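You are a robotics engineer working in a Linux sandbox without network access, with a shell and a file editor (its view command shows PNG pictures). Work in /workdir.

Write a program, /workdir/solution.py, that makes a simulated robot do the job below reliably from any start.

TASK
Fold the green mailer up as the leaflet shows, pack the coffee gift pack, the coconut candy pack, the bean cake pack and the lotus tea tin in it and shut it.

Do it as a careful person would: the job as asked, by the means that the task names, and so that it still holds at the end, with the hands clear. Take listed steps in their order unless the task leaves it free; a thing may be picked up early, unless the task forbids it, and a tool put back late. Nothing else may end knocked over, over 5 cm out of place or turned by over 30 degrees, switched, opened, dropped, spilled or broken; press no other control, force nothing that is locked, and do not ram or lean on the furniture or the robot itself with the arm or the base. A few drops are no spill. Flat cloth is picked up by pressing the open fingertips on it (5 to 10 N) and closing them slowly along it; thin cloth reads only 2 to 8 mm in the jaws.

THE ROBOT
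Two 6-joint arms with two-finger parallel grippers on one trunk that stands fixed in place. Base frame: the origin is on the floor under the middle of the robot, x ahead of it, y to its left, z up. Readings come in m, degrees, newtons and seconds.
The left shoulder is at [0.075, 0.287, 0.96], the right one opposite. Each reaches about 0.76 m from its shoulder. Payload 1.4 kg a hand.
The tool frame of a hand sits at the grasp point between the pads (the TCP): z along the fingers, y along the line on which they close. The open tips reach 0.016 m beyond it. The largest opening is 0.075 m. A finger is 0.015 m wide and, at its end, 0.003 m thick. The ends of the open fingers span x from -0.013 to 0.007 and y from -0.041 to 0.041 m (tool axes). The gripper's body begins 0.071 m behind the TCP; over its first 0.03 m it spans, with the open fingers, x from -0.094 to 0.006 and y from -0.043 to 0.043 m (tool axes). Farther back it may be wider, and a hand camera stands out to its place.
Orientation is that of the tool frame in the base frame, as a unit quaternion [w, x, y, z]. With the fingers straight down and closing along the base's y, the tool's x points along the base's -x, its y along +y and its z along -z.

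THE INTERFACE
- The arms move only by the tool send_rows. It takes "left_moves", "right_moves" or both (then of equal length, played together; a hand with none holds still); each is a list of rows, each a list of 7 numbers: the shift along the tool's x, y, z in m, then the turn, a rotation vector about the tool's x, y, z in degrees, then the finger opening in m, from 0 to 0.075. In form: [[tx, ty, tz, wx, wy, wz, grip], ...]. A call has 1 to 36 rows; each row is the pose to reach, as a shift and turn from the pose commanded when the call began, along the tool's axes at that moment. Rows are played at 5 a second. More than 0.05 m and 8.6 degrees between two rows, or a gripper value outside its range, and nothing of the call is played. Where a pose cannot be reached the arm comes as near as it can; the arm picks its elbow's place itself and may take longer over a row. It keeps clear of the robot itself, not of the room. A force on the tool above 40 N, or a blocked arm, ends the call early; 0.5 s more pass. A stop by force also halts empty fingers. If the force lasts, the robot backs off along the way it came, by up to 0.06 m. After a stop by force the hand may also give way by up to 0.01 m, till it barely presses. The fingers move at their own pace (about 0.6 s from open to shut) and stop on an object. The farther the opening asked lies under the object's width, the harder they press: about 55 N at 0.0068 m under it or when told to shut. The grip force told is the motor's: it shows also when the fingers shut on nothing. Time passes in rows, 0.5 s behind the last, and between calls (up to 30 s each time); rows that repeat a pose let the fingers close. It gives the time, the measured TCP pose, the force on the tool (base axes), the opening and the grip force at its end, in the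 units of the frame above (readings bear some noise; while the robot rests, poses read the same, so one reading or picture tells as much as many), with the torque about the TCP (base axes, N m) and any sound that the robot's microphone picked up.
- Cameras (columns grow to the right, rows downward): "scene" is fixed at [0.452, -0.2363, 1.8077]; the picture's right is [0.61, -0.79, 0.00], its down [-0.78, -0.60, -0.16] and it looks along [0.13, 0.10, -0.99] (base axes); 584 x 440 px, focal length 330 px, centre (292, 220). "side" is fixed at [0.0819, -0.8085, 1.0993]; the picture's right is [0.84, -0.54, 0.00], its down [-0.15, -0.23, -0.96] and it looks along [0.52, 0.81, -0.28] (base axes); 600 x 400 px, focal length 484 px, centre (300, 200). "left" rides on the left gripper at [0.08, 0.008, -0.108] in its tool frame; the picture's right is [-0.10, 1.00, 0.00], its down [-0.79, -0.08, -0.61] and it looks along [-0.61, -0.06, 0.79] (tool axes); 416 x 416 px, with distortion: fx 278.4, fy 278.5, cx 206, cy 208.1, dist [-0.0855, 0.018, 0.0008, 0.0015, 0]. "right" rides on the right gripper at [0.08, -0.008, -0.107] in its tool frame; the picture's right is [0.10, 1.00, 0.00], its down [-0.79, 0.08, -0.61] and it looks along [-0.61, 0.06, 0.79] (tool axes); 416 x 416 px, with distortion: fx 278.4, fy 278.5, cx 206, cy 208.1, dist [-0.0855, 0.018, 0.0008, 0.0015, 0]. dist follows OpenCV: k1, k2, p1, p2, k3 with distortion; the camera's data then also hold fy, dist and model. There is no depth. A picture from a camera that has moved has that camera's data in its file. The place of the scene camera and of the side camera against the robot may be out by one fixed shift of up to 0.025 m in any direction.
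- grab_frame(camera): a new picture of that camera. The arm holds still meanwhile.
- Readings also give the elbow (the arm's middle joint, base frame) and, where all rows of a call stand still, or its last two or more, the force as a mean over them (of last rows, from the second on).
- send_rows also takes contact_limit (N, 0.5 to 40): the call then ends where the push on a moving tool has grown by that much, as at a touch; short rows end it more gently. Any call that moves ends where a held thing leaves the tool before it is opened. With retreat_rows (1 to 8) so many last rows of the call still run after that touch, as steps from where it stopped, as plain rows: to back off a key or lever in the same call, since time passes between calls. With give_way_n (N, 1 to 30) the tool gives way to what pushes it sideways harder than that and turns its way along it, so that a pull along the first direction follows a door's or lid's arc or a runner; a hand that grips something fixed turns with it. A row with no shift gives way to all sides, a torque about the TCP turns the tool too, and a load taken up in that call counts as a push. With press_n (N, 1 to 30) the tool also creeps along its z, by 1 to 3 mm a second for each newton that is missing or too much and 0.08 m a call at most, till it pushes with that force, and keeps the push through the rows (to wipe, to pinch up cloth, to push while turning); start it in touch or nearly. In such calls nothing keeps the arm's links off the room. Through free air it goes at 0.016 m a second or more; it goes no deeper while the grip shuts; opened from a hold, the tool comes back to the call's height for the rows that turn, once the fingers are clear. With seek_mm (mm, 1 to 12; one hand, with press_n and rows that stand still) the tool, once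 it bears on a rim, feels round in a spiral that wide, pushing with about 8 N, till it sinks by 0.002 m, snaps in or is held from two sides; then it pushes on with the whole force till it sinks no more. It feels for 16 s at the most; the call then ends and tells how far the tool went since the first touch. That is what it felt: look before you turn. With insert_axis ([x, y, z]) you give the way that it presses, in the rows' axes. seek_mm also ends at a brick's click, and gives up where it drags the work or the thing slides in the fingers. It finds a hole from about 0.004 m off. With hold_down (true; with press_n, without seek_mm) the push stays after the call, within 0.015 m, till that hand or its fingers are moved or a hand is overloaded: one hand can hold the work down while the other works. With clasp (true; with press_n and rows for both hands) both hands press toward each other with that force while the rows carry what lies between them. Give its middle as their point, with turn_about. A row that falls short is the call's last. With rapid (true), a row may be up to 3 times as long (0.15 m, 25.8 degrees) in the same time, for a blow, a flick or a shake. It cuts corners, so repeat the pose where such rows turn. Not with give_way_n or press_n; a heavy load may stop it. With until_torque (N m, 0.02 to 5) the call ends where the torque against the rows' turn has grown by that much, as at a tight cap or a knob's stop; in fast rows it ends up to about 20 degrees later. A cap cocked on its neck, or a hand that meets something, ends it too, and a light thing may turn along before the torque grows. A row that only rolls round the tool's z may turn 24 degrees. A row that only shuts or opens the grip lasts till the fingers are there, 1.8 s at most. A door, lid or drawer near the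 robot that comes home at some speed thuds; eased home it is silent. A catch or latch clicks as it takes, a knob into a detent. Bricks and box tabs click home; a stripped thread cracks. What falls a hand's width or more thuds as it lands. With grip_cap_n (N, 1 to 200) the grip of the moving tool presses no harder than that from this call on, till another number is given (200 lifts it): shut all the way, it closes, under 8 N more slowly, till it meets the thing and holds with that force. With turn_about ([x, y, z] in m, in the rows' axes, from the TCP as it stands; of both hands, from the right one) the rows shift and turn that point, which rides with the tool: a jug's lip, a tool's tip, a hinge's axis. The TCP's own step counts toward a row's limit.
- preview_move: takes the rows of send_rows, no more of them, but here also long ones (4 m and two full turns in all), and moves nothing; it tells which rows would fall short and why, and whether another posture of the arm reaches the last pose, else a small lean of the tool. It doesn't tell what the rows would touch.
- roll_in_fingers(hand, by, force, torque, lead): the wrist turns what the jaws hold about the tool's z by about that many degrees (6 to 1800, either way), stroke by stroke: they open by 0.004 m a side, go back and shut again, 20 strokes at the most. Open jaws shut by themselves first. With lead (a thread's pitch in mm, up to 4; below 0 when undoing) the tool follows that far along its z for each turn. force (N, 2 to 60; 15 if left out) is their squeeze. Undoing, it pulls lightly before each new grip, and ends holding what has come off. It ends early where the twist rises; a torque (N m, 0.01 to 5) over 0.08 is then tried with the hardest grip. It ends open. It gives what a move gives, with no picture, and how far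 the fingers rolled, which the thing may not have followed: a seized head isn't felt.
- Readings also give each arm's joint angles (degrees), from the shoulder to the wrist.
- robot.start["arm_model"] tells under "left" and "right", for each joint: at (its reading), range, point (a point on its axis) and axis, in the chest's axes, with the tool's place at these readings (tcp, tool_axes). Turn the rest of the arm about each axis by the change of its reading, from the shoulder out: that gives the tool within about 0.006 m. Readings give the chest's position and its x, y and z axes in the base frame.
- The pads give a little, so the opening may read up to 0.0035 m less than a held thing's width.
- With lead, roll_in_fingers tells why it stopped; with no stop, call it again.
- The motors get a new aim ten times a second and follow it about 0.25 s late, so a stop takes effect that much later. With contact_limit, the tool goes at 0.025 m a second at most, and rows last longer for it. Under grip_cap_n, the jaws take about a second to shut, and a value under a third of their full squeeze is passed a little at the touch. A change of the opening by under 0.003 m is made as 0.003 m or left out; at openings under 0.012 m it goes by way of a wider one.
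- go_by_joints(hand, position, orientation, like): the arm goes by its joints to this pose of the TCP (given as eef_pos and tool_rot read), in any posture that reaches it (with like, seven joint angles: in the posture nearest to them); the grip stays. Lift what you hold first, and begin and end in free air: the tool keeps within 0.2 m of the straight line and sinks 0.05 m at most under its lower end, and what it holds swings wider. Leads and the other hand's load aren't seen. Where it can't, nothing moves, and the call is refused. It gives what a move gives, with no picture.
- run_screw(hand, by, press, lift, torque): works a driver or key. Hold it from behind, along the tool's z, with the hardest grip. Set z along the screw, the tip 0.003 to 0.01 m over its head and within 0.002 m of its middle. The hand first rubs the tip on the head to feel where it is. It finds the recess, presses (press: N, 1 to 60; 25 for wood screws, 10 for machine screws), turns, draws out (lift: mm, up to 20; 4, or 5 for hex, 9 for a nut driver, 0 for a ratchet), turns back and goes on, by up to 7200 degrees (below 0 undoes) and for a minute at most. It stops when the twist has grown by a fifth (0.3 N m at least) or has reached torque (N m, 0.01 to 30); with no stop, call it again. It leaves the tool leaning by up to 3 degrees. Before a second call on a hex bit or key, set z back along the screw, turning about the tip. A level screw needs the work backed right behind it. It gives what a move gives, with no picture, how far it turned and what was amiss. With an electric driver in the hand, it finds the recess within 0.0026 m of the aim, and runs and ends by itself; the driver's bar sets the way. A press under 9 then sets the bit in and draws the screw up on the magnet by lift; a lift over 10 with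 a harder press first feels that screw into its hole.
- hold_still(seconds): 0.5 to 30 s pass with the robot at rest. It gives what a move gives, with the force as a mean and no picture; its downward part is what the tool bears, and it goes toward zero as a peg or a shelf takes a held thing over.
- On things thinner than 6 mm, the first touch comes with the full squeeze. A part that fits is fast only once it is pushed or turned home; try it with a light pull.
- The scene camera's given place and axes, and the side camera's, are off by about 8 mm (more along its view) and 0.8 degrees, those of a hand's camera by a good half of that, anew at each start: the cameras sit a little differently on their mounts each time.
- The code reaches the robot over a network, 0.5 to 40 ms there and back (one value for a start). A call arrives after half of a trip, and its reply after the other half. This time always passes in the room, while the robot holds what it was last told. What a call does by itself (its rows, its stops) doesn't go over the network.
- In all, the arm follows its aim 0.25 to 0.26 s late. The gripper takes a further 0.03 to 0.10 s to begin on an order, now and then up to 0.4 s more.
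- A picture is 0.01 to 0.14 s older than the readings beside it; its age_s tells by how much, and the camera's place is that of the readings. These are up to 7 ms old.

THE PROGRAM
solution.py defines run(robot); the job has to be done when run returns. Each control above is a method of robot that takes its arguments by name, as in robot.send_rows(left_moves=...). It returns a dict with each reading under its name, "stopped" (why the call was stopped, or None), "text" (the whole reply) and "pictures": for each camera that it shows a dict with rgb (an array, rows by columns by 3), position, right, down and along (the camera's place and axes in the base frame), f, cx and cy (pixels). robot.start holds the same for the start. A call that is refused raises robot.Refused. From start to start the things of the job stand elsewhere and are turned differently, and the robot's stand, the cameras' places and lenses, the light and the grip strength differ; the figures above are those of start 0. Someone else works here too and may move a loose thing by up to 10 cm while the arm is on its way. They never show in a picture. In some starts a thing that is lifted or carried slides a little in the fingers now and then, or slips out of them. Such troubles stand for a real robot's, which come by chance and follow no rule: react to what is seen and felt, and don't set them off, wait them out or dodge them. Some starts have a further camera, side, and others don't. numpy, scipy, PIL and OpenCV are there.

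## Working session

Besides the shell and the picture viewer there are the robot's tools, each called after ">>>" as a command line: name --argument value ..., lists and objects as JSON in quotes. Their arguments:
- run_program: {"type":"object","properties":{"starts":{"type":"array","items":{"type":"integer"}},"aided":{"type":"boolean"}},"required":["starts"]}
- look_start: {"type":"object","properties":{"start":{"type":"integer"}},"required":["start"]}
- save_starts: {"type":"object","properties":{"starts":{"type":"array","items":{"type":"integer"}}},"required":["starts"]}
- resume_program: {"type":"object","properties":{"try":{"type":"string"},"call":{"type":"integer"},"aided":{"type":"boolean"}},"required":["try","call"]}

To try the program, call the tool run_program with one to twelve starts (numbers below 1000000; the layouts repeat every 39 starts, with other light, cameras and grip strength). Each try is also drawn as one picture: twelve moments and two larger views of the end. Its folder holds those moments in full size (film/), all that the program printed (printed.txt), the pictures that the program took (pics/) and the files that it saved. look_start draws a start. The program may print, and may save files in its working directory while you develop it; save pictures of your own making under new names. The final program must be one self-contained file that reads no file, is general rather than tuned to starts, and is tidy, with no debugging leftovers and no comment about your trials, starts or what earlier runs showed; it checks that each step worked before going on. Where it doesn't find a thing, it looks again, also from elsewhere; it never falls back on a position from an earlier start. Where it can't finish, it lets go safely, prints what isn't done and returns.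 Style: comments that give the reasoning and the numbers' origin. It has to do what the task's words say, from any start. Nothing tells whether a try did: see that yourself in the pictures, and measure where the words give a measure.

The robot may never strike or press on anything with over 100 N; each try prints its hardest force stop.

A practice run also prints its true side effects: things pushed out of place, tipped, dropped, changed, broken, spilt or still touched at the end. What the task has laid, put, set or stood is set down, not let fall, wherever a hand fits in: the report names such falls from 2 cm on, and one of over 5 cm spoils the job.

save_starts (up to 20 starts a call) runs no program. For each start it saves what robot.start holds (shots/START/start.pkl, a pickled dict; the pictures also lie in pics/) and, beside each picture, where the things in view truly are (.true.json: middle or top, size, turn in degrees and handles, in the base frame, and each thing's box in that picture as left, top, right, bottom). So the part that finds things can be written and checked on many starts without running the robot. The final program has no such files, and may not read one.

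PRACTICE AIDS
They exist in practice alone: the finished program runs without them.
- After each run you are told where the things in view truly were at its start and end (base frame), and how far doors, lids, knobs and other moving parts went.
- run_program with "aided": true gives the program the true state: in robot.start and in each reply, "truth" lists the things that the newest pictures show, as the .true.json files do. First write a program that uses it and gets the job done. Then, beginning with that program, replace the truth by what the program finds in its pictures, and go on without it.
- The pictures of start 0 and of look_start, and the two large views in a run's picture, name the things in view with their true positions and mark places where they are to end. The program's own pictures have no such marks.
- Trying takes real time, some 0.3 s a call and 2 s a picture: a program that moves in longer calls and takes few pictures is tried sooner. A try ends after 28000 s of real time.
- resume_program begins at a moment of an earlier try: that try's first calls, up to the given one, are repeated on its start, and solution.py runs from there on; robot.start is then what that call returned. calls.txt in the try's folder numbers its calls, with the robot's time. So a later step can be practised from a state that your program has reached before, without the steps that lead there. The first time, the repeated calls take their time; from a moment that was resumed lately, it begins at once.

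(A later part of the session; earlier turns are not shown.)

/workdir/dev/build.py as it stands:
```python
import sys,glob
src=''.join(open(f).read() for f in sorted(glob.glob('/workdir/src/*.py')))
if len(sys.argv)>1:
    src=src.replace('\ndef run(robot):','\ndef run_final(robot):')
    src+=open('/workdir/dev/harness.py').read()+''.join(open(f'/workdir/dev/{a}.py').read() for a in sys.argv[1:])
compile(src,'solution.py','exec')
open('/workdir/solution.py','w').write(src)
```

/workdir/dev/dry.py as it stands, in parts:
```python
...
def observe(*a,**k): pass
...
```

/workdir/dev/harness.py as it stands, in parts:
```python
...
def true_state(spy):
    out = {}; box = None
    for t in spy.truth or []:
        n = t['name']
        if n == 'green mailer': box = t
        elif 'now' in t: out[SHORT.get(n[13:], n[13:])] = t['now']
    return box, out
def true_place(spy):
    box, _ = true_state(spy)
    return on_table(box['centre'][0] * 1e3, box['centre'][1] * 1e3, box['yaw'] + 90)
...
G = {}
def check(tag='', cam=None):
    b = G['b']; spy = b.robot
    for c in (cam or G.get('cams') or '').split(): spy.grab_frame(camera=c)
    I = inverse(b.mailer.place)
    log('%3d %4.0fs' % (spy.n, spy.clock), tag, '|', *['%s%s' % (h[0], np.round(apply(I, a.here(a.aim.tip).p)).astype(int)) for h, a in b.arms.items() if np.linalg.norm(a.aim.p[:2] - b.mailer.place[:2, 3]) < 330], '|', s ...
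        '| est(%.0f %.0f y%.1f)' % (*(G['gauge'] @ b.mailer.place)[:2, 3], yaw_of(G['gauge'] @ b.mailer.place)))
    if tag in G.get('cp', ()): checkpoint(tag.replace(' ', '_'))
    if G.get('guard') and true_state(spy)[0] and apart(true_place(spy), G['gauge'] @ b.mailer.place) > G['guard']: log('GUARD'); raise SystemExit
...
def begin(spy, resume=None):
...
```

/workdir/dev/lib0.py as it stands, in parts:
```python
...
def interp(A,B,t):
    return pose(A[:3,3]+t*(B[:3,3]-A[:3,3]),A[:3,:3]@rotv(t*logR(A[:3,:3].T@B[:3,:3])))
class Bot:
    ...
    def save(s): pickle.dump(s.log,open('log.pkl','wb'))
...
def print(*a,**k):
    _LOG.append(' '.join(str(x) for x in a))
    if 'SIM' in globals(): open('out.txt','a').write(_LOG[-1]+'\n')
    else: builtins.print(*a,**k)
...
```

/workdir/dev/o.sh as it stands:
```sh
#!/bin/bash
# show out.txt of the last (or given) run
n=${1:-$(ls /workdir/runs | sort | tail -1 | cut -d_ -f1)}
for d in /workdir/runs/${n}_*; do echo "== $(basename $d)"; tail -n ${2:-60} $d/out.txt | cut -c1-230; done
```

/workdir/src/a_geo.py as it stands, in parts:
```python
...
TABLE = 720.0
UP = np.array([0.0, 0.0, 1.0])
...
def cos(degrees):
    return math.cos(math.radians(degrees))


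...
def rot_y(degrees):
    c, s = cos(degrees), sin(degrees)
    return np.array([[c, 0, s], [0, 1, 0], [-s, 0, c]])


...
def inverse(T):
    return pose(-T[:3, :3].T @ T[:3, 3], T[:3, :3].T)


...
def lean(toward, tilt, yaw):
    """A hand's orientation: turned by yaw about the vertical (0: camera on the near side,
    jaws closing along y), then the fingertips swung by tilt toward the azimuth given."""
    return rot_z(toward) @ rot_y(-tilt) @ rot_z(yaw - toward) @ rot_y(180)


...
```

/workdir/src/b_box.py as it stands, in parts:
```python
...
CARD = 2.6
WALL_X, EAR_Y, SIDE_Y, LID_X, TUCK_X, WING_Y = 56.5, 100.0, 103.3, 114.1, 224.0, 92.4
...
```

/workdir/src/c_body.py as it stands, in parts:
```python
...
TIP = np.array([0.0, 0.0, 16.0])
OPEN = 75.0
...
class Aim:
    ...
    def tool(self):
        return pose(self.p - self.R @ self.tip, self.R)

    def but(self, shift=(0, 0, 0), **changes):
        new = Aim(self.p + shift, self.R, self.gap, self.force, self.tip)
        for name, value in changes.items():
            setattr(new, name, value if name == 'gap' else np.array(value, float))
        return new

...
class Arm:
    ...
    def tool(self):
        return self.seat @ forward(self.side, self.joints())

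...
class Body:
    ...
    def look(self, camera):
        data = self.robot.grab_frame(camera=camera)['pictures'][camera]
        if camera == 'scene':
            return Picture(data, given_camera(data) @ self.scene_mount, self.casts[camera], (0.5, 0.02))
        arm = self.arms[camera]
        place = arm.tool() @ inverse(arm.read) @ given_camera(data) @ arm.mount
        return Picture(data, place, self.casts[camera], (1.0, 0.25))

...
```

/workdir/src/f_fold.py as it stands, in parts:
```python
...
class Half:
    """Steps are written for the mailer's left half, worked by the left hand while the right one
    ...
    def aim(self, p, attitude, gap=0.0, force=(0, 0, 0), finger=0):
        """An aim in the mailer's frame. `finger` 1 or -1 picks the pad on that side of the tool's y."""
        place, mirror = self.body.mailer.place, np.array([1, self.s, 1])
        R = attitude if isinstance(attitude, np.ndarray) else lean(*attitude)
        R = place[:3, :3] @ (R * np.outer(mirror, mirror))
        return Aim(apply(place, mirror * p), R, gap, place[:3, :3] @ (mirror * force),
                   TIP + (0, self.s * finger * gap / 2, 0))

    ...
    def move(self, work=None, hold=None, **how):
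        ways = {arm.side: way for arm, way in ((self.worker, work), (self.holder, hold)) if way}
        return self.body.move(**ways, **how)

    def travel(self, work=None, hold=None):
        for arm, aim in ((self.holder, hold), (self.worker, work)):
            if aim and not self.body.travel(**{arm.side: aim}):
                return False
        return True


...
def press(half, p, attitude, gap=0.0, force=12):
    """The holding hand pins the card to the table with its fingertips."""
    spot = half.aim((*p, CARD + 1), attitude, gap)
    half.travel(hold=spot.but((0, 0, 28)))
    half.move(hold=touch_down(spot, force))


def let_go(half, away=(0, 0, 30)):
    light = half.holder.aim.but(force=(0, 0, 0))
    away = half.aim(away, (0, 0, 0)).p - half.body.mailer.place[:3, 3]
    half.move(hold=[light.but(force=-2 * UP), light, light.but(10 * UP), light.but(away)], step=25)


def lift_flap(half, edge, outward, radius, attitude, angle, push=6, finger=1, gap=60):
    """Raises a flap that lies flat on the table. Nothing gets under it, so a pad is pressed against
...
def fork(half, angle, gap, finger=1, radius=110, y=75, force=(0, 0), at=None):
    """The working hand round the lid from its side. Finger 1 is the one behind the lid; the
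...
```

```bash
cd /workdir && ls runs | tail -3
cat > dev/x6.py <<'E'
def facing(f, side=35):
    return rot_y(-f) @ lean(-90, side, -90)
def closed_behind(half, angle, y, force=0.0, off=0.0, slant=0.0, side=35, f=None):
    if f is None: f = np.interp(angle, (30, 90, 135), (15, 5, 0))
    along, inward = rot_y(angle) @ (-1, 0, 0), rot_y(angle) @ UP
    down = rot_y(-min(f, 90 - angle)) @ -UP
    p = np.array([-WALL_X, y, CARD / 2]) + 57.6 * along + 11 * down - (4 + off) * inward
    return half.aim(p, facing(f, side), 0, rot_y(slant) @ inward * force)
def experiment(spy):
    b=begin(spy,'/workdir/runs/039_start17/state_slid.pkl')
    H=half=Half(b,'right')
    G.update(cams='scene',cp=('floating','first'),guard=70)
    press(half,(80,0),(50,45,0),force=9)
    check('held')
    lift_flap(half,(-LID_X,0),(-1,0),LID_X+WALL_X,facing(9),33,push=4,finger=-1)
    check('floating','scene side')
    def pad(x,z,n=0,up=0,f=15): return half.aim((x,0,z),facing(f),60,(n,0,up),-1)
    half.move([pad(-130,30),pad(-122,6)],step=10)
    half.move([pad(-109,6),pad(-109,6,3)],step=3,rest=1)
    check('seated','scene side')
    for x in (55,25):
        half.move(hold=[half.aim((x,0,CARD+1),(50,45,0),0,(-3,0,-7))],step=6,rest=1)
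        check('slid %d'%x)
    half.move(hold=[half.aim((25,0,CARD+1),(50,45,0),0,(0,0,-10))])
    def arc(a):
        E=np.array([-WALL_X,0,0])+rot_y(a)@(-57.6,0,0)
        f=np.interp(a,(30,90),(15,0)); p=E+12*(rot_y(-f)@-UP)
        return pad(p[0],p[2],2.5,2*cos(a)**2,f)
    for k in (35,60,90):
        half.move([arc(a) for a in range(k-15,k+1,5)],step=5); check('arc %d'%k)
    half.move([arc(60).but(force=(0,0,0)),pad(-125,35),pad(-125,60)],step=12)
    check('first','scene side')
    half.move([closed_behind(half,45,0,off=22)],rest=2)
    half.move([closed_behind(half,a,0,2) for a in range(45,121,5)],step=6); check('120')
    for a,F in ((130,2.5),(135,3),(140,5),(145,8),(150,11),(155,14),(160,18),(165,22)):
        half.move([closed_behind(half,a,0,F,slant=min(15,180-a))],step=3,rest=2); check('press %d %d'%(a,F))
    check('pressed','scene side')
    half.move([closed_behind(half,160,0,8,slant=15),closed_behind(half,150,0,2)]+[closed_behind(half,a,0,0,4) for a in range(140,69,-10)],step=10)
    half.move([half.worker.aim.but((-10,0,30))])
    check('done','scene side')
E
python3 dev/build.py x6 && echo built; ls runs/039_start17
```

```text
039_start17
040_start17
041_start17
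built
calls.txt
film
film.png
out.txt
pics
printed.txt
solution.py
state_eased.pkl
state_front.pkl
state_over.pkl
state_slid.pkl
```

>>> resume_program --try "039_start17" --call 41 --aided true

```text
start 17: the program ran to its end; ended at 119 s after 55 calls; force stops 0; side effects: gift box is still touched; gift box back is still touched; picture: runs/042_start17/film.png
truly, at the start (base frame, m): green mailer middle [0.363, -0.196, 0.721], turned -57.0 degrees; coffee gift pack middle [0.345, 0.175, 0.731], turned -81.0 degrees; green mailer inside top [0.366, -0.194, 0.723], turned -57.0 degrees; coconut candy pack middle [0.327, -0.423, 0.729], turned -106.0 degrees; bean cake pack middle [0.475, 0.179, 0.729], turned -120.0 degrees; lotus tea tin middle [0.443, -0.467, 0.73], turned 9.0 degrees; green mailer left inner wall middle [0.255, -0.032, 0.721], turned to 0.0 degrees (shut 90.0, open 0.0); green mailer left wall top middle [0.272, -0.058, 0.721], turned to 0.0 degrees (shut 90.0, open 0.0); green mailer left outer wall middle [0.29, -0.086, 0.721], turned to -0.0 degrees (shut 90.0, open 0.0); green mailer left back ear middle [0.365, -0.046, 0.721], turned to 0.0 degrees (shut 90.0, open 0.0); green mailer right front ear middle [0.361, -0.347, 0.721], turned to -0.0 degrees (shut 90.0, open 0.0); green mailer front wall middle [0.292, -0.243, 0.721], turned to 0.0 degrees (shut 90.0, open 0.0); green mailer left front ear middle [0.224, -0.138, 0.721], turned to -0.0 degrees (shut 90.0, open 0.0); green mailer right outer wall middle [0.436, -0.307, 0.721], turned to -0.0 degrees (shut 90.0, open 0.0); green mailer left lid wing middle [0.443, -0.008, 0.721], turned to 0.0 degrees (shut 90.0, open 0.0); green mailer right wall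 top middle [0.453, -0.334, 0.721], turned to 0.0 degrees (shut 90.0, open 0.0)
truly, at the end (base frame, m): green mailer middle [0.362, -0.137, 0.721], turned -88.0 degrees; coffee gift pack middle [0.345, 0.175, 0.731], turned -81.0 degrees; green mailer inside top [0.366, -0.137, 0.723], turned -88.0 degrees; coconut candy pack middle [0.327, -0.423, 0.729], turned -106.0 degrees; bean cake pack middle [0.475, 0.179, 0.729], turned -120.0 degrees; lotus tea tin middle [0.443, -0.467, 0.73], turned 9.0 degrees; green mailer back wall middle [0.447, -0.135, 0.721], turned to 0.0 degrees (shut 90.0, open 0.0); green mailer front wall middle [0.277, -0.14, 0.722], turned to 0.4 degrees (shut 90.0, open 0.0); green mailer lid middle [0.531, -0.132, 0.722], turned to 0.0 degrees (shut 90.0, open 0.0); green mailer left back ear middle [0.442, -0.01, 0.722], turned to 0.1 degrees (shut 90.0, open 0.0); green mailer left outer wall middle [0.358, -0.005, 0.722], turned to 0.1 degrees (shut 90.0, open 0.0); green mailer right back ear middle [0.45, -0.259, 0.722], turned to 0.3 degrees (shut 90.0, open 0.0); green mailer right front ear middle [0.281, -0.264, 0.722], turned to 0.0 degrees (shut 90.0, open 0.0); green mailer right outer wall middle [0.366, -0.269, 0.722], turned to 0.0 degrees (shut 90.0, open 0.0); green mailer left lid wing middle [0.529, -0.019, 0.722], turned to 0.1 degrees (shut 90.0, open 0.0); green mailer left front ear middle [0.274, -0.015, 0.722], turned to 0.0 degrees (shut 90.0, open 0.0)
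truly, parts that move: green mailer left inner wall turns from 90 (shut) to 0 (open) degrees: 0 at the start, 0 to 0 on the way, 0 at the end; green mailer left wall top turns from 90 (shut) to 0 (open) degrees: 0 at the start, 0 to 0 on the way, -0 at the end; green mailer left outer wall turns from 90 (shut) to 0 (open) degrees: -0 at the start, -0 to 0.3 on the way, 0.1 at the end; green mailer left back ear turns from 90 (shut) to 0 (open) degrees: 0 at the start, 0 to 0.1 on the way, 0.1 at the end; green mailer right front ear turns from 90 (shut) to 0 (open) degrees: -0 at the start, -0 to -0 on the way, 0 at the end; green mailer front wall turns from 90 (shut) to 0 (open) degrees: 0 at the start, 0 to 1.1 on the way, 0.4 at the end; green mailer left front ear turns from 90 (shut) to 0 (open) degrees: -0 at the start, -0 to -0 on the way, 0 at the end; green mailer right outer wall turns from 90 (shut) to 0 (open) degrees: -0 at the start, -0 to 0.4 on the way, 0 at the end
```

```bash
cd /workdir && dev/o.sh; ls runs/042_start17/pics; tail -8 runs/042_start17/calls.txt | cut -c1-200
```

```text
== 042_start17
 44   62s held | l[81 -4  8] |  box(390 -139 0 y1 t0) | est(388 -138 y1.6)
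 48   73s edge z 4.5 out -9.5 | l[81 -4  8] r[-105   -1    6] |  box(390 -139 1 y1 t0) | est(388 -138 y1.6)
 50   78s lifted | l[81 -4  8] r[-45   3 102] | front=1 box(390 -139 1 y1 t0) | est(388 -138 y1.6)
 53   81s floating | l[81 -4  8] r[-129    0  118] | front=1 box(390 -139 1 y1 t0) | est(388 -138 y1.6)
checkpoint floating call 53
 57   86s seated | l[81 -4  8] r[-104    0    8] | front=1 box(391 -139 1 y1 t0) | est(388 -138 y1.6)
 59   88s slid 55 | l[57 -3  8] r[-90   3  12] |  box(387 -139 1 y1 t0) | est(388 -138 y1.6)
 61   90s slid 25 | l[33  0  8] r[-89   3  12] |  box(362 -137 1 y2 t0) | est(388 -138 y1.6)
 64   92s arc 35 | l[31  0  7] r[-72   6  33] |  box(362 -137 1 y2 t0) | est(388 -138 y1.6)
 66   94s arc 60 | l[31  0  7] r[-59   4  45] |  box(362 -137 1 y2 t0) | est(388 -138 y1.6)
 68   96s arc 90 | l[31  0  7] r[-32   2  49] |  box(362 -137 1 y2 t0) | est(388 -138 y1.6)
 71   98s first | l[31  0  7] r[-124    1   61] |  box(362 -137 1 y2 t0) | est(388 -138 y1.6)
checkpoint first call 71
 74  104s 120 | l[31  0  7] r[-23   1  46] |  box(362 -137 1 y2 t0) | est(388 -138 y1.6)
 76  106s press 130 2 | l[31  0  7] r[-21  -3  38] |  box(362 -137 1 y2 t0) | est(388 -138 y1.6)
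 78  107s press 135 3 | l[31  0  7] r[-18  -3  34] |  box(362 -137 1 y2 t0) | est(388 -138 y1.6)
 80  108s press 140 5 | l[31  0  7] r[-11  -7  28] |  box(362 -137 1 y2 t0) | est(388 -138 y1.6)
 82  110s press 145 8 | l[31  0  7] r[ -9 -13  20] |  box(362 -137 1 y2 t0) | est(388 -138 y1.6)
 84  111s press 150 11 | l[31  0  7] r[-11 -19  10] |  box(362 -137 1 y2 t0) | est(388 -138 y1.6)
 86  113s press 155 14 | l[31  0  7] r[-13 -21   6] |  box(362 -137 0 y2 t0) | est(388 -138 y1.6)
 88  114s press 160 18 | l[31  0  7] r[-13 -21   6] |  box(362 -137 0 y2 t0) | est(388 -138 y1.6)
 90  115s press 165 22 | l[31  0  7] r[-13 -21   6] |  box(362 -137 0 y2 t0) | est(388 -138 y1.6)
 92  115s pressed | l[31  0  7] r[-13 -21   6] |  box(362 -137 0 y2 t0) | est(388 -138 y1.6)
 96  119s done | l[31  0  7] r[-94   0  71] |  box(362 -137 0 y2 t0) | est(388 -138 y1.6)
end: calls 96 pics 27 clock 119.3 real 116
053_scene.json
053_scene.png
057_scene.json
057_scene.png
062_scene.json
062_scene.png
065_scene.json
065_scene.png
067_scene.json
067_scene.png
068_side.json
068_side.png
072_scene.json
072_scene.png
073_side.json
073_side.png
075_scene.json
075_scene.png
077_scene.json
077_scene.png
080_scene.json
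080_scene.png
082_scene.json
082_scene.png
084_scene.json
084_scene.png
086_scene.json
086_scene.png
087_side.json
087_side.png
091_scene.json
091_scene.png
093_scene.json
093_scene.png
095_scene.json
095_scene.png
097_scene.json
097_scene.png
099_scene.json
099_scene.png
101_scene.json
101_scene.png
103_scene.json
103_scene.png
105_scene.json
105_scene.png
107_scene.json
107_scene.png
108_scene.json
108_scene.png
109_side.json
109_side.png
112_scene.json
112_scene.png
113_side.json
113_side.png
89 115.3 s send_rows
90 115.4 s grab_frame
91 115.4 s grab_frame
92 115.4 s grab_frame
93 118.4 s send_rows
94 119.3 s send_rows
95 119.3 s grab_frame
96 119.4 s grab_frame
```

```bash
cd /workdir && python3 - <<'E'
from PIL import Image
import glob
fs=['runs/042_start17/pics/062_scene.png','runs/042_start17/pics/068_side.png','runs/042_start17/pics/073_side.png']
W=Image.new('RGB',(1500,500))
for k,f in enumerate(fs):
    im=Image.open(f).convert('RGB');print(im.size)
    im=im.crop((170,140,370,340)) if 'scene' in f else im.crop((150,100,450,400))
    W.paste(im.resize((500,500),Image.LANCZOS),(k*500,0))
W.save('v/m.png')
E
sed -n 1,76p dev/flat.py | grep -n -i -E "tab|225" | head; python3 -c "
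import pickle
L=pickle.load(open('/workdir/dev/layouts.pkl','rb'));print(L[17])"
```

```text
(584, 440)
(600, 400)
(600, 400)
{'green mailer': (363.0, -196.0, -57.0), 'coffee gift pack': (345.0, 175.0, -81.0), 'coconut candy pack': (327.0, -423.0, -106.0), 'bean cake pack': (475.0, 179.0, -120.0), 'lotus tea tin': (443.0, -467.0, 9.0)}
```

View /workdir/v/m.png

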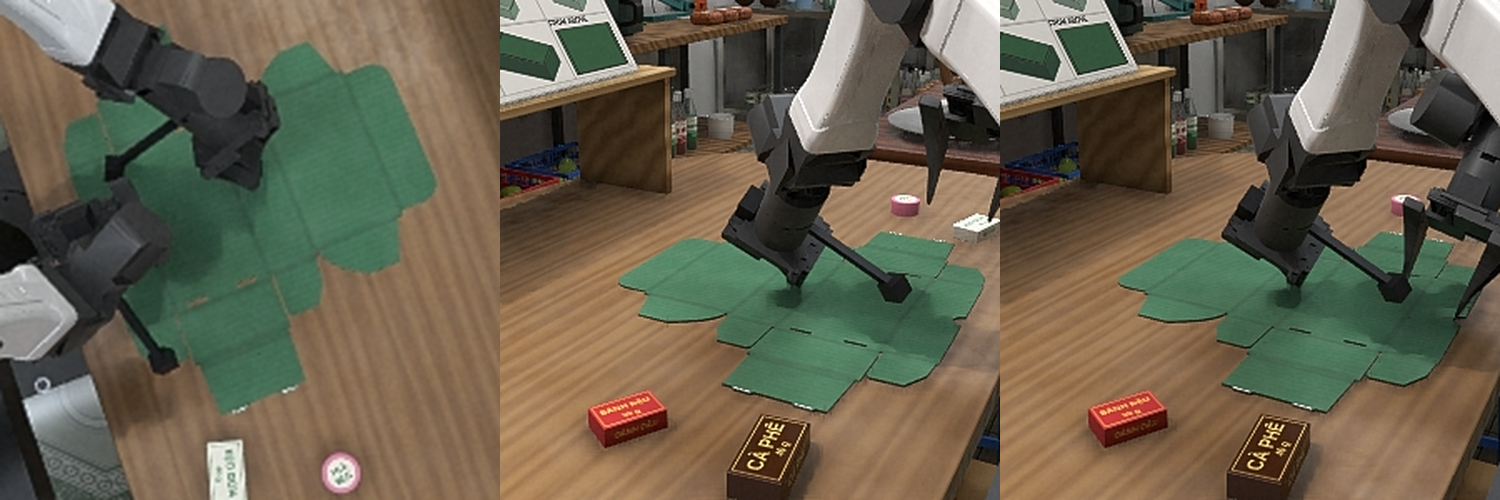

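```bash
cd /workdir && cat dev/x5.py; for r in 036 037 038; do dev/o.sh $r 14; done 2>/dev/null | cut -c1-200; sed -n 1,30p dev/flat.py | cut -c1-200
```

```text
def experiment(spy):
    b=begin(spy,'/workdir/runs/035_start17/state_slid.pkl')
    def trial(side,N,f,s,ff,up=1.5,share=.6,P_=12):
        H=Half(b,side);W=H.worker
        press(H,(12,-5),(80,45,20),force=P_);h0=H.holder.aim
        hold=lambda n:H.aim((12,-5,CARD+1),(80,45,20),0,(-ff*n,0,-P_))
        def ang():
            for c in('scene',side):
                b.look(c)
                if 'front' in true_state(spy)[1]: return true_state(spy)[1]['front']
        r=57.6;n=np.array([1.,0,0]);e=np.array([-LID_X,10,0.]);A=rot_y(-f)@lean(-90,s,-90)
        P=lambda p,f=(0,0,0):H.aim(p,A,40,f,finger=-1)
        H.travel(P(e-7*n+25*UP));H.move([P(e-7*n+z*UP) for z in(7,4,2,0)]+[P(e-7*n,-UP)],rest=1)
        low=H.reached(W)[2]
        H.move([P(e-6*n+low*UP,-1.5*UP),P(e+low*UP,2*n-1.5*UP),P(e+n+low*UP,3*n-1.5*UP)],hold=[hold(2)],step=1.3)
        H.move([P(e+n+low*UP,(N+.5)*n-1.5*UP)],hold=[hold(N)],step=1.3,rest=1)
        c=H.reached(W);pen=(c-e)@n;c=e+pen*n+low*UP
        def arc(a): return P(c+(r-r*cos(a),0,r*sin(a)),rot_y(a*share)@(N*n+min(1,a/10)*up*UP))
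        out=[]
        for a in(5,10,15,20,26,32,38,44):
            if pen>12: break
            H.move([arc(a-3),arc(a)],step=4);q=H.reached(W)-c-(r,0,0)
            out.append('%d:%.0f r%+.1f'%(a,math.degrees(math.atan2(q[2],-q[0])),np.hypot(q[0],q[2])-r))
            if a in(15,32): out.append('[%s]'%ang())
            if np.hypot(q[0],q[2])<r-8: break
        p=H.reached(W);H.move([W.aim.but(force=(0,0,0)),P(p-15*n+5*UP),P(p-15*n+40*UP)],hold=[hold(0)],step=10);let_go(H);park(b);g=ang()
        log(side,N,f,s,ff,up,'low %.1f pen %.1f'%(low,pen),*out,'rest',g,state(spy))
        observe(b)
        if b.mailer.place[0,3]>480: square_up(b,on_table(455,-136,0),(10,190));park(b)
        if g and g>6: checkpoint('lifted');raise SystemExit
    trial('right',6,9,0,.6)
    trial('right',6,16,0,.6)
    trial('right',4,9,0,.6)
    trial('right',8,6,0,.7)
    trial('right',6,25,0,.6)
== 036_start17
 65  102s up 75 | l[ 5 13  8] r[-46 -59  33] |  box(486 -137 0 y3 t0) | est(465 -136 y-0.4)
 68  109s alone | r[-46 -59  33] |  box(486 -137 0 y3 t0) | est(465 -136 y-0.4)
 70  110s over 95 | r[-38 -62  32] |  box(486 -137 0 y3 t0) | est(465 -136 y-0.4)
 72  112s over 115 | r[-33 -63  26] |  box(486 -137 0 y3 t0) | est(465 -136 y-0.4)
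 74  113s over 135 | r[-34 -64  20] |  box(486 -137 0 y3 t0) | est(465 -136 y-0.4)
 76  114s press 140 4 | r[ -9 -62  19] |  box(486 -137 0 y3 t0) | est(465 -136 y-0.4)
 78  115s press 145 7 | r[ -6 -63  15] |  box(486 -137 0 y3 t0) | est(465 -136 y-0.4)
 80  117s press 150 10 | r[ -6 -63  13] |  box(486 -137 0 y3 t0) | est(465 -136 y-0.4)
 82  118s press 155 13 | r[ -6 -63  13] |  box(486 -137 0 y3 t0) | est(465 -136 y-0.4)
 84  119s press 160 16 | r[ -6 -62  12] |  box(486 -137 0 y3 t0) | est(465 -136 y-0.4)
 86  120s press 165 20 | r[ -8 -62  12] |  box(486 -137 0 y3 t0) | est(465 -136 y-0.4)
 89  124s front | r[-95 -52  76] |  box(485 -137 0 y2 t0) | est(465 -136 y-0.4)
checkpoint front call 89
end: calls 89 pics 18 clock 124.0 real 72
== 037_start17
right 5 8 38 0.5 1.5 low 4.7 pen 1.7 5:3 r-0.7 10:79 r-24.4 rest 0.9 front=1 box(471 -138 1 y0 t0)
left 6 8 38 0.4 1.5 low 4.4 pen -0.1 5:0 r-1.4 10:5 r-0.7 15:7 r-0.3 [7.9] 20:78 r-19.9 rest 0.0  box(472 -138 0 y-1 t0)
left 4 8 38 0.4 1.5 low 5.3 pen -0.2 5:0 r-1.6 10:39 r-20.2 rest 0.9 front=1 box(472 -138 0 y-1 t0)
   !! 97 stopped stopped in row 2 (left hand): the arm was blocked (hand on something outside); the commanded pose is now the measured one
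left 7 3 38 0.5 1.5 low 4.5 pen 5.5 5:2 r-0.2 10:3 r+6.1 15:112 r-9.2 [0.7] rest 0.7  box(478 -138 0 y-2 t0)
left 6 16 38 0.5 1.5 low 5.0 pen 49.6 rest 0.0  box(499 -138 0 y-5 t0)
end: calls 116 pics 12 clock 209.7 real 136
== 038_start17
   !! 118 right hand out of reach, appro row 1 (row 1: the arm would meet the other arm; short by 0.029 m and 6.0 degrees)
   !! 119 right hand out of reach, appro row 1 (row 1: the arm would meet the other arm; short by 0.025 m and 5.0 degrees)
   !! 121 right hand out of reach, appro row 1 (row 1: the arm would meet the other arm; short by 0.021 m and 4.0 degrees)
   !! 122 right hand out of reach, appro row 1 (row 1: the arm would meet the other arm; short by 0.019 m and 3.0 degrees)
   !! 123 right hand out of reach, appro row 1 (row 1: the arm would meet the other arm; short by 0.016 m and 3.0 degrees)
   !! 125 right hand out of reach, appro row 1 (row 1: the arm would meet the other arm; short by 0.015 m and 2.0 degrees)
   !! 126 right hand out of reach, appro row 1 (row 1: the arm would meet the other arm; short by 0.013 m and 2.0 degrees)
   !! 127 left hand out of reach, approa row 1 (row 1: the arm would meet the other arm; short by 0.012 m and 2.0 degrees)
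   !! 128 left hand out of reach, approa row 1 (row 1: the arm would meet the other arm; short by 0.024 m and 3.0 degrees)
right 8 6 0 0.7 1.5 low 3.8 pen -7.6 5:-1 r+0.1 10:-1 r+0.1 15:-1 r+0.0 [0.7] 20:-1 r+0.0 26:-1 r+0.0 32:-1 r+0.0 [0.7] 38:-1 r+0.0 44:-1 r+0.0 rest None  box(485 -74 1 y-4 t0)
140  197s slid | l[  5 184  31] r[   5 -196   29] |  box(458 -156 0 y0 t0) | est(457 -154 y0.6)
146  203s slid | l[ 10 189  31] r[  12 -186   30] |  box(459 -139 0 y-1 t0) | est(458 -138 y-0.4)
right 6 25 0 0.6 1.5 low 1.5 pen -0.7 5:45 r-24.0 rest 1.0 front=1 box(459 -139 0 y-1 t0)
end: calls 159 pics 22 clock 233.3 real 166
exec(open('dev/lib0.py').read())
from scipy.ndimage import map_coordinates
TH=0.0026
def camT(p):
    U,_,V=np.linalg.svd(np.c_[p['right'],p['down'],p['along']]); return pose(p['position'],U@V)
def projc(p,C):
    z=np.maximum(C[...,2],1e-3);x=C[...,0]/z;y=C[...,1]/z
    if 'dist' in p:
        k1,k2,p1,p2,k3=p['dist'];r=np.minimum(x*x+y*y,2.5);f=1+r*(k1+r*(k2+r*k3))
        x,y=x*f+2*p1*x*y+p2*(r+2*x*x),y*f+p1*(r+2*y*y)+2*p2*x*y
    return np.stack([p['cx']+p['f']*x,p['cy']+p.get('fy',p['f'])*y],-1)
def proj(p,T,P): return projc(p,(P-T[:3,3])@T[:3,:3])
half=[(-114.1,14),(-114.1,96),None,(-112,101),(-109.8,124),None,(-108.4,128),(-97.6,148),None,(-94,150.8),(-62,150.8),None,(-57.3,152),(-57.3,158),None,(-53,168),(-50,220),None,(-16,222.6),(16,222.6),
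segs=[(a,b) for a,b in zip(half,half[1:]) if a and b]
for s in(1,-1):
    segs+=[((s*20,94.3),(s*38,94.3))[::s],((s*20,98.4),(s*38,98.4))[::-s],((s*17.7,98.5),(s*17.7,95))[::s],((s*40.8,98.5),(s*40.8,95))[::-s]]
SID=[]
def samples(segs,step=2.5):
    P=[];D=[]
    for si,(a,b) in enumerate(segs):
        a=np.array(a,float);b=np.array(b,float);L=np.linalg.norm(b-a);n=max(1,int(L/step))
        for t in (np.arange(n)+.5)/n:
            q=a+(b-a)*t;d=(b-a)/L;nn=np.array([-d[1],d[0]])
            SID.extend([(si,t)]*2);P+=[[q[0],q[1]],[q[0],-q[1]]];D+=[[nn[0],nn[1]],[nn[0],-nn[1]]]
    return np.c_[np.array(P)*1e-3,np.full(len(P),TH)],np.c_[np.array(D),np.zeros(len(P))]
def green(rgb):
    f=rgb.astype(np.float32); f=cv2.GaussianBlur(f,(0,0),0.6)
    return (f[...,1]-f[...,0])/(f.sum(-1)+30),f.sum(-1)/3
def fit(p,T,P,N,ranges=(25,18,12,8,5,4,3,3)):
    g,lum=green(p['rgb']);H,W=g.shape
```

```bash
cd /workdir
cat > dev/x7.py <<'E'
def facing(f, side=35):
    return rot_y(-f) @ lean(-90, side, -90)
def blade(half, angle, radius=110, y=75, force=0.0, off=0.0, slant=0.0):
    if angle <= 90:
        R = (inverse(half.body.mailer.place) @ fork(half, angle, 0).tool())[:3, :3] * np.outer([1, half.s, 1], [1, half.s, 1])
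    else:
        R = facing(0, np.interp(angle, (90, 105, 120, 130, 150), (70, 62, 48, 35, 25)))
    lid = rot_y(-angle)
    p = np.array([WALL_X, y, CARD / 2]) + lid @ (radius, 0, -4.5 - off)
    return half.aim(p, R, 0, rot_y(-angle - slant) @ UP * force)
def second_pass(half):
    press(half,(0,-200),(90,30,90),gap=66,force=11)
    check('held')
    half.travel(blade(half,38,y=175,off=18))
    half.move([blade(half,38,off=18)],step=15)
    half.move([blade(half,a,force=1) for a in range(40,91,5)],step=15);check('90')
    half.move([blade(half,a,force=1) for a in range(95,131,5)],step=15);check('130')
    half.move([blade(half,130,48,-20,force=2,slant=15)],step=10,rest=1);check('low')
    for a,F in ((135,3),(140,5),(145,8),(150,11),(155,14),(160,18),(165,22),(170,26)):
        half.move([blade(half,a,50,-20,F,slant=min(25,180-a))],step=3,rest=2); check('press %d %d'%(a,F))
    check('pressed','scene side')
    half.move([blade(half,160,50,-20,8,slant=20),blade(half,150,50,-20,2,slant=20),blade(half,135,50,-20),blade(half,130,110,75)]+[blade(half,a) for a in range(125,59,-5)],step=15)
    half.move([blade(half,60,y=175,off=10)])
    check('done','scene side')
def experiment(spy):
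    b=begin(spy,'/workdir/runs/040_start17/state_raised.pkl')
    H=half=Half(b,'left')
    G.update(cams='scene',cp=('out','low','done'),guard=50)
    half.move([fork(half,a,np.interp(a,(40,80),(50,20))) for a in range(85,39,-5)],step=15)
    half.move([fork(half,38,50,0,y=170)],step=15)
    let_go(half);b.mailer.folds['back']=40
    check('out','scene side')
    second_pass(half)
E
cat dev/x7.py | sed -n '1,/^def experiment/p' | head -n -1 > /tmp/defs.py; X=388 python3 dev/dry.py "exec(open('/tmp/defs.py').read());b.mailer.folds['back']=40;second_pass(H)" "{}" "(-135,0)"; python3 dev/build.py x7
```

```text
(0, 'held') Hroom 7@380,-135 Htable 0@380,-135
(1, '90') Wroom -31@396,0
(13, 'done') Wroom -26@396,0
```

>>> resume_program --try "040_start17" --call 60 --aided true

```text
start 17: the program ran to its end; ended at 125 s after 24 calls; force stops 0; side effects: gift box back is still touched; gift box right inner is still touched; gift box lid is still touched; picture: runs/043_start17/film.png
truly, at the start (base frame, m): green mailer middle [0.363, -0.196, 0.721], turned -57.0 degrees; coffee gift pack middle [0.345, 0.175, 0.731], turned -81.0 degrees; green mailer inside top [0.366, -0.194, 0.723], turned -57.0 degrees; coconut candy pack middle [0.327, -0.423, 0.729], turned -106.0 degrees; bean cake pack middle [0.475, 0.179, 0.729], turned -120.0 degrees; lotus tea tin middle [0.443, -0.467, 0.73], turned 9.0 degrees; green mailer left inner wall middle [0.255, -0.032, 0.721], turned to 0.0 degrees (shut 90.0, open 0.0); green mailer left wall top middle [0.272, -0.058, 0.721], turned to 0.0 degrees (shut 90.0, open 0.0); green mailer left outer wall middle [0.29, -0.086, 0.721], turned to -0.0 degrees (shut 90.0, open 0.0); green mailer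 left back ear middle [0.365, -0.046, 0.721], turned to 0.0 degrees (shut 90.0, open 0.0); green mailer right front ear middle [0.361, -0.347, 0.721], turned to -0.0 degrees (shut 90.0, open 0.0); green mailer front wall middle [0.292, -0.243, 0.721], turned to 0.0 degrees (shut 90.0, open 0.0); green mailer left front ear middle [0.224, -0.138, 0.721], turned to -0.0 degrees (shut 90.0, open 0.0); green mailer right outer wall middle [0.436, -0.307, 0.721], turned to -0.0 degrees (shut 90.0, open 0.0); green mailer left lid wing middle [0.443, -0.008, 0.721], turned to 0.0 degrees (shut 90.0, open 0.0); green mailer right wall top middle [0.453, -0.334, 0.721], turned to 0.0 degrees (shut 90.0, open 0.0)
truly, at the end (base frame, m): green mailer middle [0.352, -0.146, 0.722], turned -79.0 degrees; coffee gift pack middle [0.345, 0.175, 0.731], turned -81.0 degrees; green mailer inside top [0.356, -0.145, 0.723], turned -79.0 degrees; coconut candy pack middle [0.327, -0.423, 0.729], turned -106.0 degrees; bean cake pack middle [0.475, 0.179, 0.729], turned -120.0 degrees; lotus tea tin middle [0.443, -0.467, 0.73], turned 9.0 degrees; green mailer right inner wall middle [0.391, -0.338, 0.721], turned to 0.3 degrees (shut 90.0, open 0.0); green mailer back wall middle [0.397, -0.136, 0.749], turned to 111.9 degrees (shut 90.0, open 0.0); green mailer right wall top middle [0.384, -0.307, 0.721], turned to -0.3 degrees (shut 90.0, open 0.0); green mailer right outer wall middle [0.378, -0.275, 0.722], turned to -0.0 degrees (shut 90.0, open 0.0); green mailer right back ear middle [0.422, -0.259, 0.747], turned to -1.4 degrees (shut 90.0, open 0.0); green mailer lid middle [0.363, -0.143, 0.825], turned to 3.4 degrees (shut 90.0, open 0.0); green mailer right front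 ear middle [0.294, -0.284, 0.722], turned to 1.2 degrees (shut 90.0, open 0.0); green mailer left back ear middle [0.372, -0.014, 0.747], turned to 0.1 degrees (shut 90.0, open 0.0); green mailer right lid wing middle [0.385, -0.254, 0.826], turned to -1.3 degrees (shut 90.0, open 0.0); green mailer left outer wall middle [0.326, -0.016, 0.722], turned to 0.0 degrees (shut 90.0, open 0.0)
truly, parts that move: green mailer left inner wall turns from 90 (shut) to 0 (open) degrees: 0 at the start, 0 to 0 on the way, -0 at the end; green mailer left wall top turns from 90 (shut) to 0 (open) degrees: 0 at the start, 0 to 0 on the way, -0 at the end; green mailer left outer wall turns from 90 (shut) to 0 (open) degrees: -0 at the start, -0.2 to 0.1 on the way, 0 at the end; green mailer left back ear turns from 90 (shut) to 0 (open) degrees: 0 at the start, 0 to 0.1 on the way, 0.1 at the end; green mailer right front ear turns from 90 (shut) to 0 (open) degrees: -0 at the start, -0 to 1.5 on the way, 1.2 at the end; green mailer front wall turns from 90 (shut) to 0 (open) degrees: 0 at the start, 0 to 0.2 on the way, 0.2 at the end; green mailer left front ear turns from 90 (shut) to 0 (open) degrees: -0 at the start, -0 to -0 on the way, -0 at the end; green mailer right outer wall turns from 90 (shut) to 0 (open) degrees: -0 at the start, -0 to 2.5 on the way, -0 at the end
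```

```bash
cd /workdir && dev/o.sh; ls runs/043_start17/pics | grep png | tr '\n' ' '
```

```text
== 043_start17
 65  101s out | l[143 170  69] r[ -9 -30  35] | lw=11 back=35 box(394 -139 0 y0 t0) | est(388 -138 y1.6)
checkpoint out call 65
 68  106s held | l[143 170  69] r[   2 -200    6] | lw=11 box(394 -139 1 y0 t0) | est(388 -138 y1.6)
 72  114s 90 | l[ 65  77 111] r[   1 -200    6] | ri=2 lw=19 rt=2 ro=2 rbe=-1 lid=5 rfe=2 box(394 -139 15 y0 t6) | est(388 -138 y1.6)
 74  116s 130 | l[-4 74 92] r[   0 -199    6] | lw=11 lid=5 rbe=-2 rfe=1 back=116 box(377 -139 0 y5 t0) | est(388 -138 y1.6)
 76  119s low | l[ 31 -10  41] r[   0 -199    6] | back=114 lid=1 rbe=-1 rfe=1 rw=-1 lw=11 box(377 -140 0 y5 t0) | est(388 -138 y1.6)
checkpoint low call 76
 78  121s press 135 3 | l[ 32 -13  37] r[   0 -199    6] | back=115 lid=2 rbe=-1 rfe=1 rw=-1 lw=11 box(377 -140 0 y5 t0) | est(388 -138 y1.6)
 80  122s press 140 5 | l[ 34 -14  32] r[   0 -199    6] | back=116 lid=2 rbe=-1 rfe=1 rw=-1 lw=11 box(377 -140 0 y5 t0) | est(388 -138 y1.6)
 82  123s press 145 8 | l[30 -7 21] r[  -1 -199    6] | back=115 lid=1 rbe=-1 rfe=1 rw=-1 lw=11 box(368 -141 0 y7 t0) | est(388 -138 y1.6)
 84  125s press 150 11 | l[20  4  3] r[  -1 -198    6] | back=112 rbe=-1 lid=3 rfe=1 rw=-1 box(352 -146 1 y11 t0) | est(388 -138 y1.6)
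GUARD
end: calls 84 pics 10 clock 124.7 real 52
080_scene.png 085_scene.png 086_side.png 090_scene.png 095_scene.png 097_scene.png 099_scene.png 101_scene.png 103_scene.png 105_scene.png 107_scene.png 
```

```bash
cd /workdir
cat > dev/x7.py <<'E'
def facing(f, side=35):
    return rot_y(-f) @ lean(-90, side, -90)
def blade(half, angle, radius=110, y=75, force=0.0, off=0.0, slant=0.0, R=None):
    if R is None and angle <= 90:
        R = (inverse(half.body.mailer.place) @ fork(half, angle, 0).tool())[:3, :3] * np.outer([1, half.s, 1], [1, half.s, 1])
    elif R is None:
        R = facing(0, np.interp(angle, (90, 110), (70, 60)))
    lid = rot_y(-angle)
    p = np.array([WALL_X, y, CARD / 2]) + lid @ (radius, 0, -4.5 - off)
    return half.aim(p, R, 0, rot_y(-angle - slant) @ UP * force)
def steep(a): return facing(min(0,a-126),30)
def second_pass(half):
    press(half,(0,-178),(90,33,90),gap=70,force=16)
    check('held')
    half.travel(blade(half,36,y=175,off=18))
    half.move([blade(half,36,off=18)],step=15)
    half.move([blade(half,a,force=1) for a in range(40,106,5)],step=15);check('105')
    half.move([blade(half,107,force=1,R=steep(107)),blade(half,110,52,-78,force=2,R=steep(110))],step=10,rest=1);check('low')
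    for a,F in ((118,3),(125,4),(132,6),(139,8),(146,11),(153,14),(160,18),(165,22),(170,26)):
        half.move([blade(half,a,52,-78,F,slant=min(10,180-a),R=steep(a))],step=3,rest=2); check('press %d %d'%(a,F))
    check('pressed','scene side')
    half.move([blade(half,a,52,-78,F,slant=10,R=steep(a)) for a,F in ((160,10),(145,4),(125,2),(110,0))]+[blade(half,107,R=steep(107))]+[blade(half,a) for a in range(105,59,-5)],step=15)
    half.move([blade(half,60,y=175,off=10)])
    check('done','scene side')
def experiment(spy):
    b=begin(spy,'/workdir/runs/043_start17/state_out.pkl')
    H=half=Half(b,'left')
    G.update(cams='scene',cp=('low','done'),guard=40)
    observe(b,back=10,left_wing=5)
    second_pass(half)
E
cat dev/x7.py | sed -n '1,/^def experiment/p' | head -n -1 > /tmp/defs.py; X=394 python3 dev/dry.py "exec(open('/tmp/defs.py').read());b.mailer.folds['back']=40;second_pass(H)" "{}" "(-135,)"; python3 dev/build.py x7
```

```text
(0, 'held') Htable 0@386,-135
(2, 'low') Wroom -83@402,-135
(3, 'press 118 3') Wroom -54@402,-135
(4, 'press 125 4') Wroom -30@402,-135
(5, 'press 132 6') Wroom -24@402,-135
(6, 'press 139 8') Wroom -20@402,-135
(7, 'press 146 11') Wroom -17@402,-135
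(8, 'press 153 14') Wroom -14@402,-135
(9, 'press 160 18') Wroom -12@402,-135 arm 27@386,-135
(10, 'press 165 22') Wroom -11@402,-135 arm 25@386,-135
(11, 'press 170 26') Wroom -10@402,-135 arm 24@386,-135
(13, 'done') Wroom -73@402,-135 arm 27@386,-135
```

```bash
cd /workdir && cat > dev/x8.py <<'E'
def facing(f, side=35):
    return rot_y(-f) @ lean(-90, side, -90)
def experiment(spy):
    b=begin(spy,'/workdir/runs/041_start17/state_over.pkl')
    half=Half(b,'left')
    G.update(cams='scene',cp=('done',))
    check('start')
    for F in (8,12,16):
        half.move([fork(half,135,0,force=(0,F))],rest=3);check('down %d'%F)
    b.look('scene');st=true_state(spy)[1];a0=st.get('back',135)
    b.mailer.place=inverse(G['gauge'])@true_place(spy);b.mailer.place[2,3]=TABLE;b.mailer.folds['back']=a0
    O=Half(b,'right')
    def on(a,F=0,off=0,slant=10):
        p=np.array([WALL_X,20,CARD/2])+rot_y(-a)@(51,0,-4.5-off)
        return O.aim(p,facing(0,22),0,rot_y(-a-min(slant,180-a))@UP*F)
    O.travel(on(a0,0,30));O.move([on(a0,0,4),on(a0,2),on(a0+2,7)],step=5,rest=1);check('second')
    A=half.worker.aim
    half.move([A.but(force=(0,0,-2))]);half.move([A.but(force=(0,0,0),gap=OPEN,tip=TIP)],rest=3);check('opened')
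    half.move([half.worker.aim.but((0,90,25))],step=15);check('out')
    for a,F in ((142,9),(147,12),(153,15),(160,19),(166,23),(170,27)):
        O.move([on(a,F)],step=3,rest=2);check('press %d %d'%(a,F))
    check('pressed','scene side')
    O.move([on(160,10),on(145,4),on(130,1),on(115,0,6),on(115,0,6).but((60,-20,60))],step=10,rest=2)
    check('done','scene side')
E
python3 dev/build.py x8
```

```text
(no output)
```

>>> resume_program --try "041_start17" --call 72 --aided true

```text
start 17: the program ran to its end; ended at 136 s after 33 calls; force stops 0; side effects: none; picture: runs/044_start17/film.png
truly, at the start (base frame, m): green mailer middle [0.363, -0.196, 0.721], turned -57.0 degrees; coffee gift pack middle [0.345, 0.175, 0.731], turned -81.0 degrees; green mailer inside top [0.366, -0.194, 0.723], turned -57.0 degrees; coconut candy pack middle [0.327, -0.423, 0.729], turned -106.0 degrees; bean cake pack middle [0.475, 0.179, 0.729], turned -120.0 degrees; lotus tea tin middle [0.443, -0.467, 0.73], turned 9.0 degrees; green mailer left inner wall middle [0.255, -0.032, 0.721], turned to 0.0 degrees (shut 90.0, open 0.0); green mailer left wall top middle [0.272, -0.058, 0.721], turned to 0.0 degrees (shut 90.0, open 0.0); green mailer left outer wall middle [0.29, -0.086, 0.721], turned to -0.0 degrees (shut 90.0, open 0.0); green mailer left back ear middle [0.365, -0.046, 0.721], turned to 0.0 degrees (shut 90.0, open 0.0); green mailer right front ear middle [0.361, -0.347, 0.721], turned to -0.0 degrees (shut 90.0, open 0.0); green mailer front wall middle [0.292, -0.243, 0.721], turned to 0.0 degrees (shut 90.0, open 0.0); green mailer left front ear middle [0.224, -0.138, 0.721], turned to -0.0 degrees (shut 90.0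, open 0.0); green mailer right outer wall middle [0.436, -0.307, 0.721], turned to -0.0 degrees (shut 90.0, open 0.0); green mailer left lid wing middle [0.443, -0.008, 0.721], turned to 0.0 degrees (shut 90.0, open 0.0); green mailer right wall top middle [0.453, -0.334, 0.721], turned to 0.0 degrees (shut 90.0, open 0.0)
truly, at the end (base frame, m): green mailer middle [0.359, -0.154, 0.721], turned -89.0 degrees; coffee gift pack middle [0.345, 0.175, 0.731], turned -81.0 degrees; green mailer inside top [0.363, -0.154, 0.723], turned -89.0 degrees; coconut candy pack middle [0.327, -0.423, 0.729], turned -106.0 degrees; bean cake pack middle [0.475, 0.179, 0.729], turned -120.0 degrees; lotus tea tin middle [0.443, -0.467, 0.73], turned 9.0 degrees; green mailer lid middle [0.413, -0.153, 0.834], turned to 0.2 degrees (shut 90.0, open 0.0); green mailer left lid wing middle [0.411, -0.04, 0.835], turned to -1.2 degrees (shut 90.0, open 0.0); green mailer right lid wing middle [0.416, -0.266, 0.835], turned to 0.1 degrees (shut 90.0, open 0.0); green mailer left inner wall middle [0.354, 0.042, 0.722], turned to -0.0 degrees (shut 90.0, open 0.0); green mailer tuck flap middle [0.412, -0.153, 0.915], turned to 0.1 degrees (shut 90.0, open 0.0); green mailer left wall top middle [0.355, 0.01, 0.722], turned to 0.0 degrees (shut 90.0, open 0.0); green mailer left back ear middle [0.423, -0.03, 0.749], turned to -26.5 degrees (shut 90.0, open 0.0); green mailer left outer wall middle [0.356, -0.022, 0.721], turned to 0.0 degrees (shut 90.0, open 0.0); green mailer back wall middle [0.415, -0.153, 0.751], turned to 91.0 degrees (shut 90.0, open 0.0); green mailer right back ear middle [0.429, -0.275, 0.749], turned to -26.5 degrees (shut 90.0, open 0.0)
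truly, parts that move: green mailer left inner wall turns from 90 (shut) to 0 (open) degrees: 0 at the start, 0 to 0 on the way, -0 at the end; green mailer left wall top turns from 90 (shut) to 0 (open) degrees: 0 at the start, 0 to 0 on the way, 0 at the end; green mailer left outer wall turns from 90 (shut) to 0 (open) degrees: -0 at the start, -0 to 0.1 on the way, 0 at the end; green mailer left back ear turns from 90 (shut) to 0 (open) degrees: 0 at the start, -51.2 to 0.1 on the way, -26.5 at the end; green mailer right front ear turns from 90 (shut) to 0 (open) degrees: -0 at the start, -0 to -0 on the way, 0 at the end; green mailer front wall turns from 90 (shut) to 0 (open) degrees: 0 at the start, 0 to 0.3 on the way, 0.3 at the end; green mailer left front ear turns from 90 (shut) to 0 (open) degrees: -0 at the start, -0 to 0.1 on the way, 0.1 at the end; green mailer right outer wall turns from 90 (shut) to 0 (open) degrees: -0 at the start, -0 to 0.1 on the way, 0.1 at the end
```

```bash
cd /workdir && dev/o.sh
```

```text
== 044_start17
 73  106s start | l[-27  68  85] | lw=-4 lid=6 back=129 box(384 -151 2 y6 t1) | est(388 -138 y1.6)
 75  107s down 8 | l[-31  68  78] | lw=-6 back=134 box(383 -151 0 y6 t0) | est(388 -138 y1.6)
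 77  108s down 12 | l[-31  68  78] | lw=-6 back=134 box(384 -151 0 y6 t0) | est(388 -138 y1.6)
 79  110s down 16 | l[-31  68  78] | lw=-6 back=134 box(384 -151 0 y6 t0) | est(388 -138 y1.6)
 83  118s second | l[-23  84  75] r[ 20 -20  39] | lw=-7 back=139 lid=-5 lbe=-4 rbe=-4 box(384 -151 0 y6 t0) | est(384 -151 y6.0)
 86  120s opened | l[-12  86  80] r[  0 -24  35] | lw=-1 back=138 lbe=-5 rbe=-5 box(361 -155 0 y2 t0) | est(384 -151 y6.0)
 88  122s out | l[  0 179 106] r[  0 -24  35] | back=138 lw=-1 rbe=-5 lbe=-5 box(361 -155 0 y2 t0) | est(384 -151 y6.0)
 90  124s press 142 9 | l[  0 179 106] r[ -1 -24  34] | back=140 lw=-1 rbe=-9 lbe=-9 box(361 -155 0 y2 t0) | est(384 -151 y6.0)
 92  125s press 147 12 | l[  0 179 106] r[ -2 -24  32] | back=143 rbe=-14 lw=-1 lbe=-14 box(361 -155 0 y2 t0) | est(384 -151 y6.0)
 94  126s press 153 15 | l[  0 179 106] r[ -5 -24  29] | back=146 rbe=-20 lw=-1 lbe=-20 box(361 -155 0 y2 t0) | est(384 -151 y6.0)
 96  128s press 160 19 | l[  0 179 105] r[ -6 -24  27] | back=149 rbe=-29 lw=-1 lbe=-29 box(361 -155 0 y2 t0) | est(384 -151 y6.0)
 98  130s press 166 23 | l[  0 179 105] r[ -6 -24  22] | back=151 rbe=-37 lw=-1 lbe=-37 box(361 -155 0 y2 t0) | est(384 -151 y6.0)
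100  131s press 170 27 | l[  0 179 105] r[ -5 -24  18] | back=155 rbe=-50 lw=-1 lbe=-50 box(361 -155 0 y2 t0) | est(384 -151 y6.0)
102  131s pressed | l[  0 179 105] r[ -5 -24  18] | back=156 rbe=-51 lw=-1 lbe=-51 box(361 -155 0 y2 t0) | est(384 -151 y6.0)
105  136s done | l[  0 179 105] r[102 -47 111] | lw=-1 lbe=-26 back=91 rbe=-26 box(359 -154 0 y1 t0) | est(384 -151 y6.0)
checkpoint done call 105
end: calls 105 pics 18 clock 135.5 real 57
```

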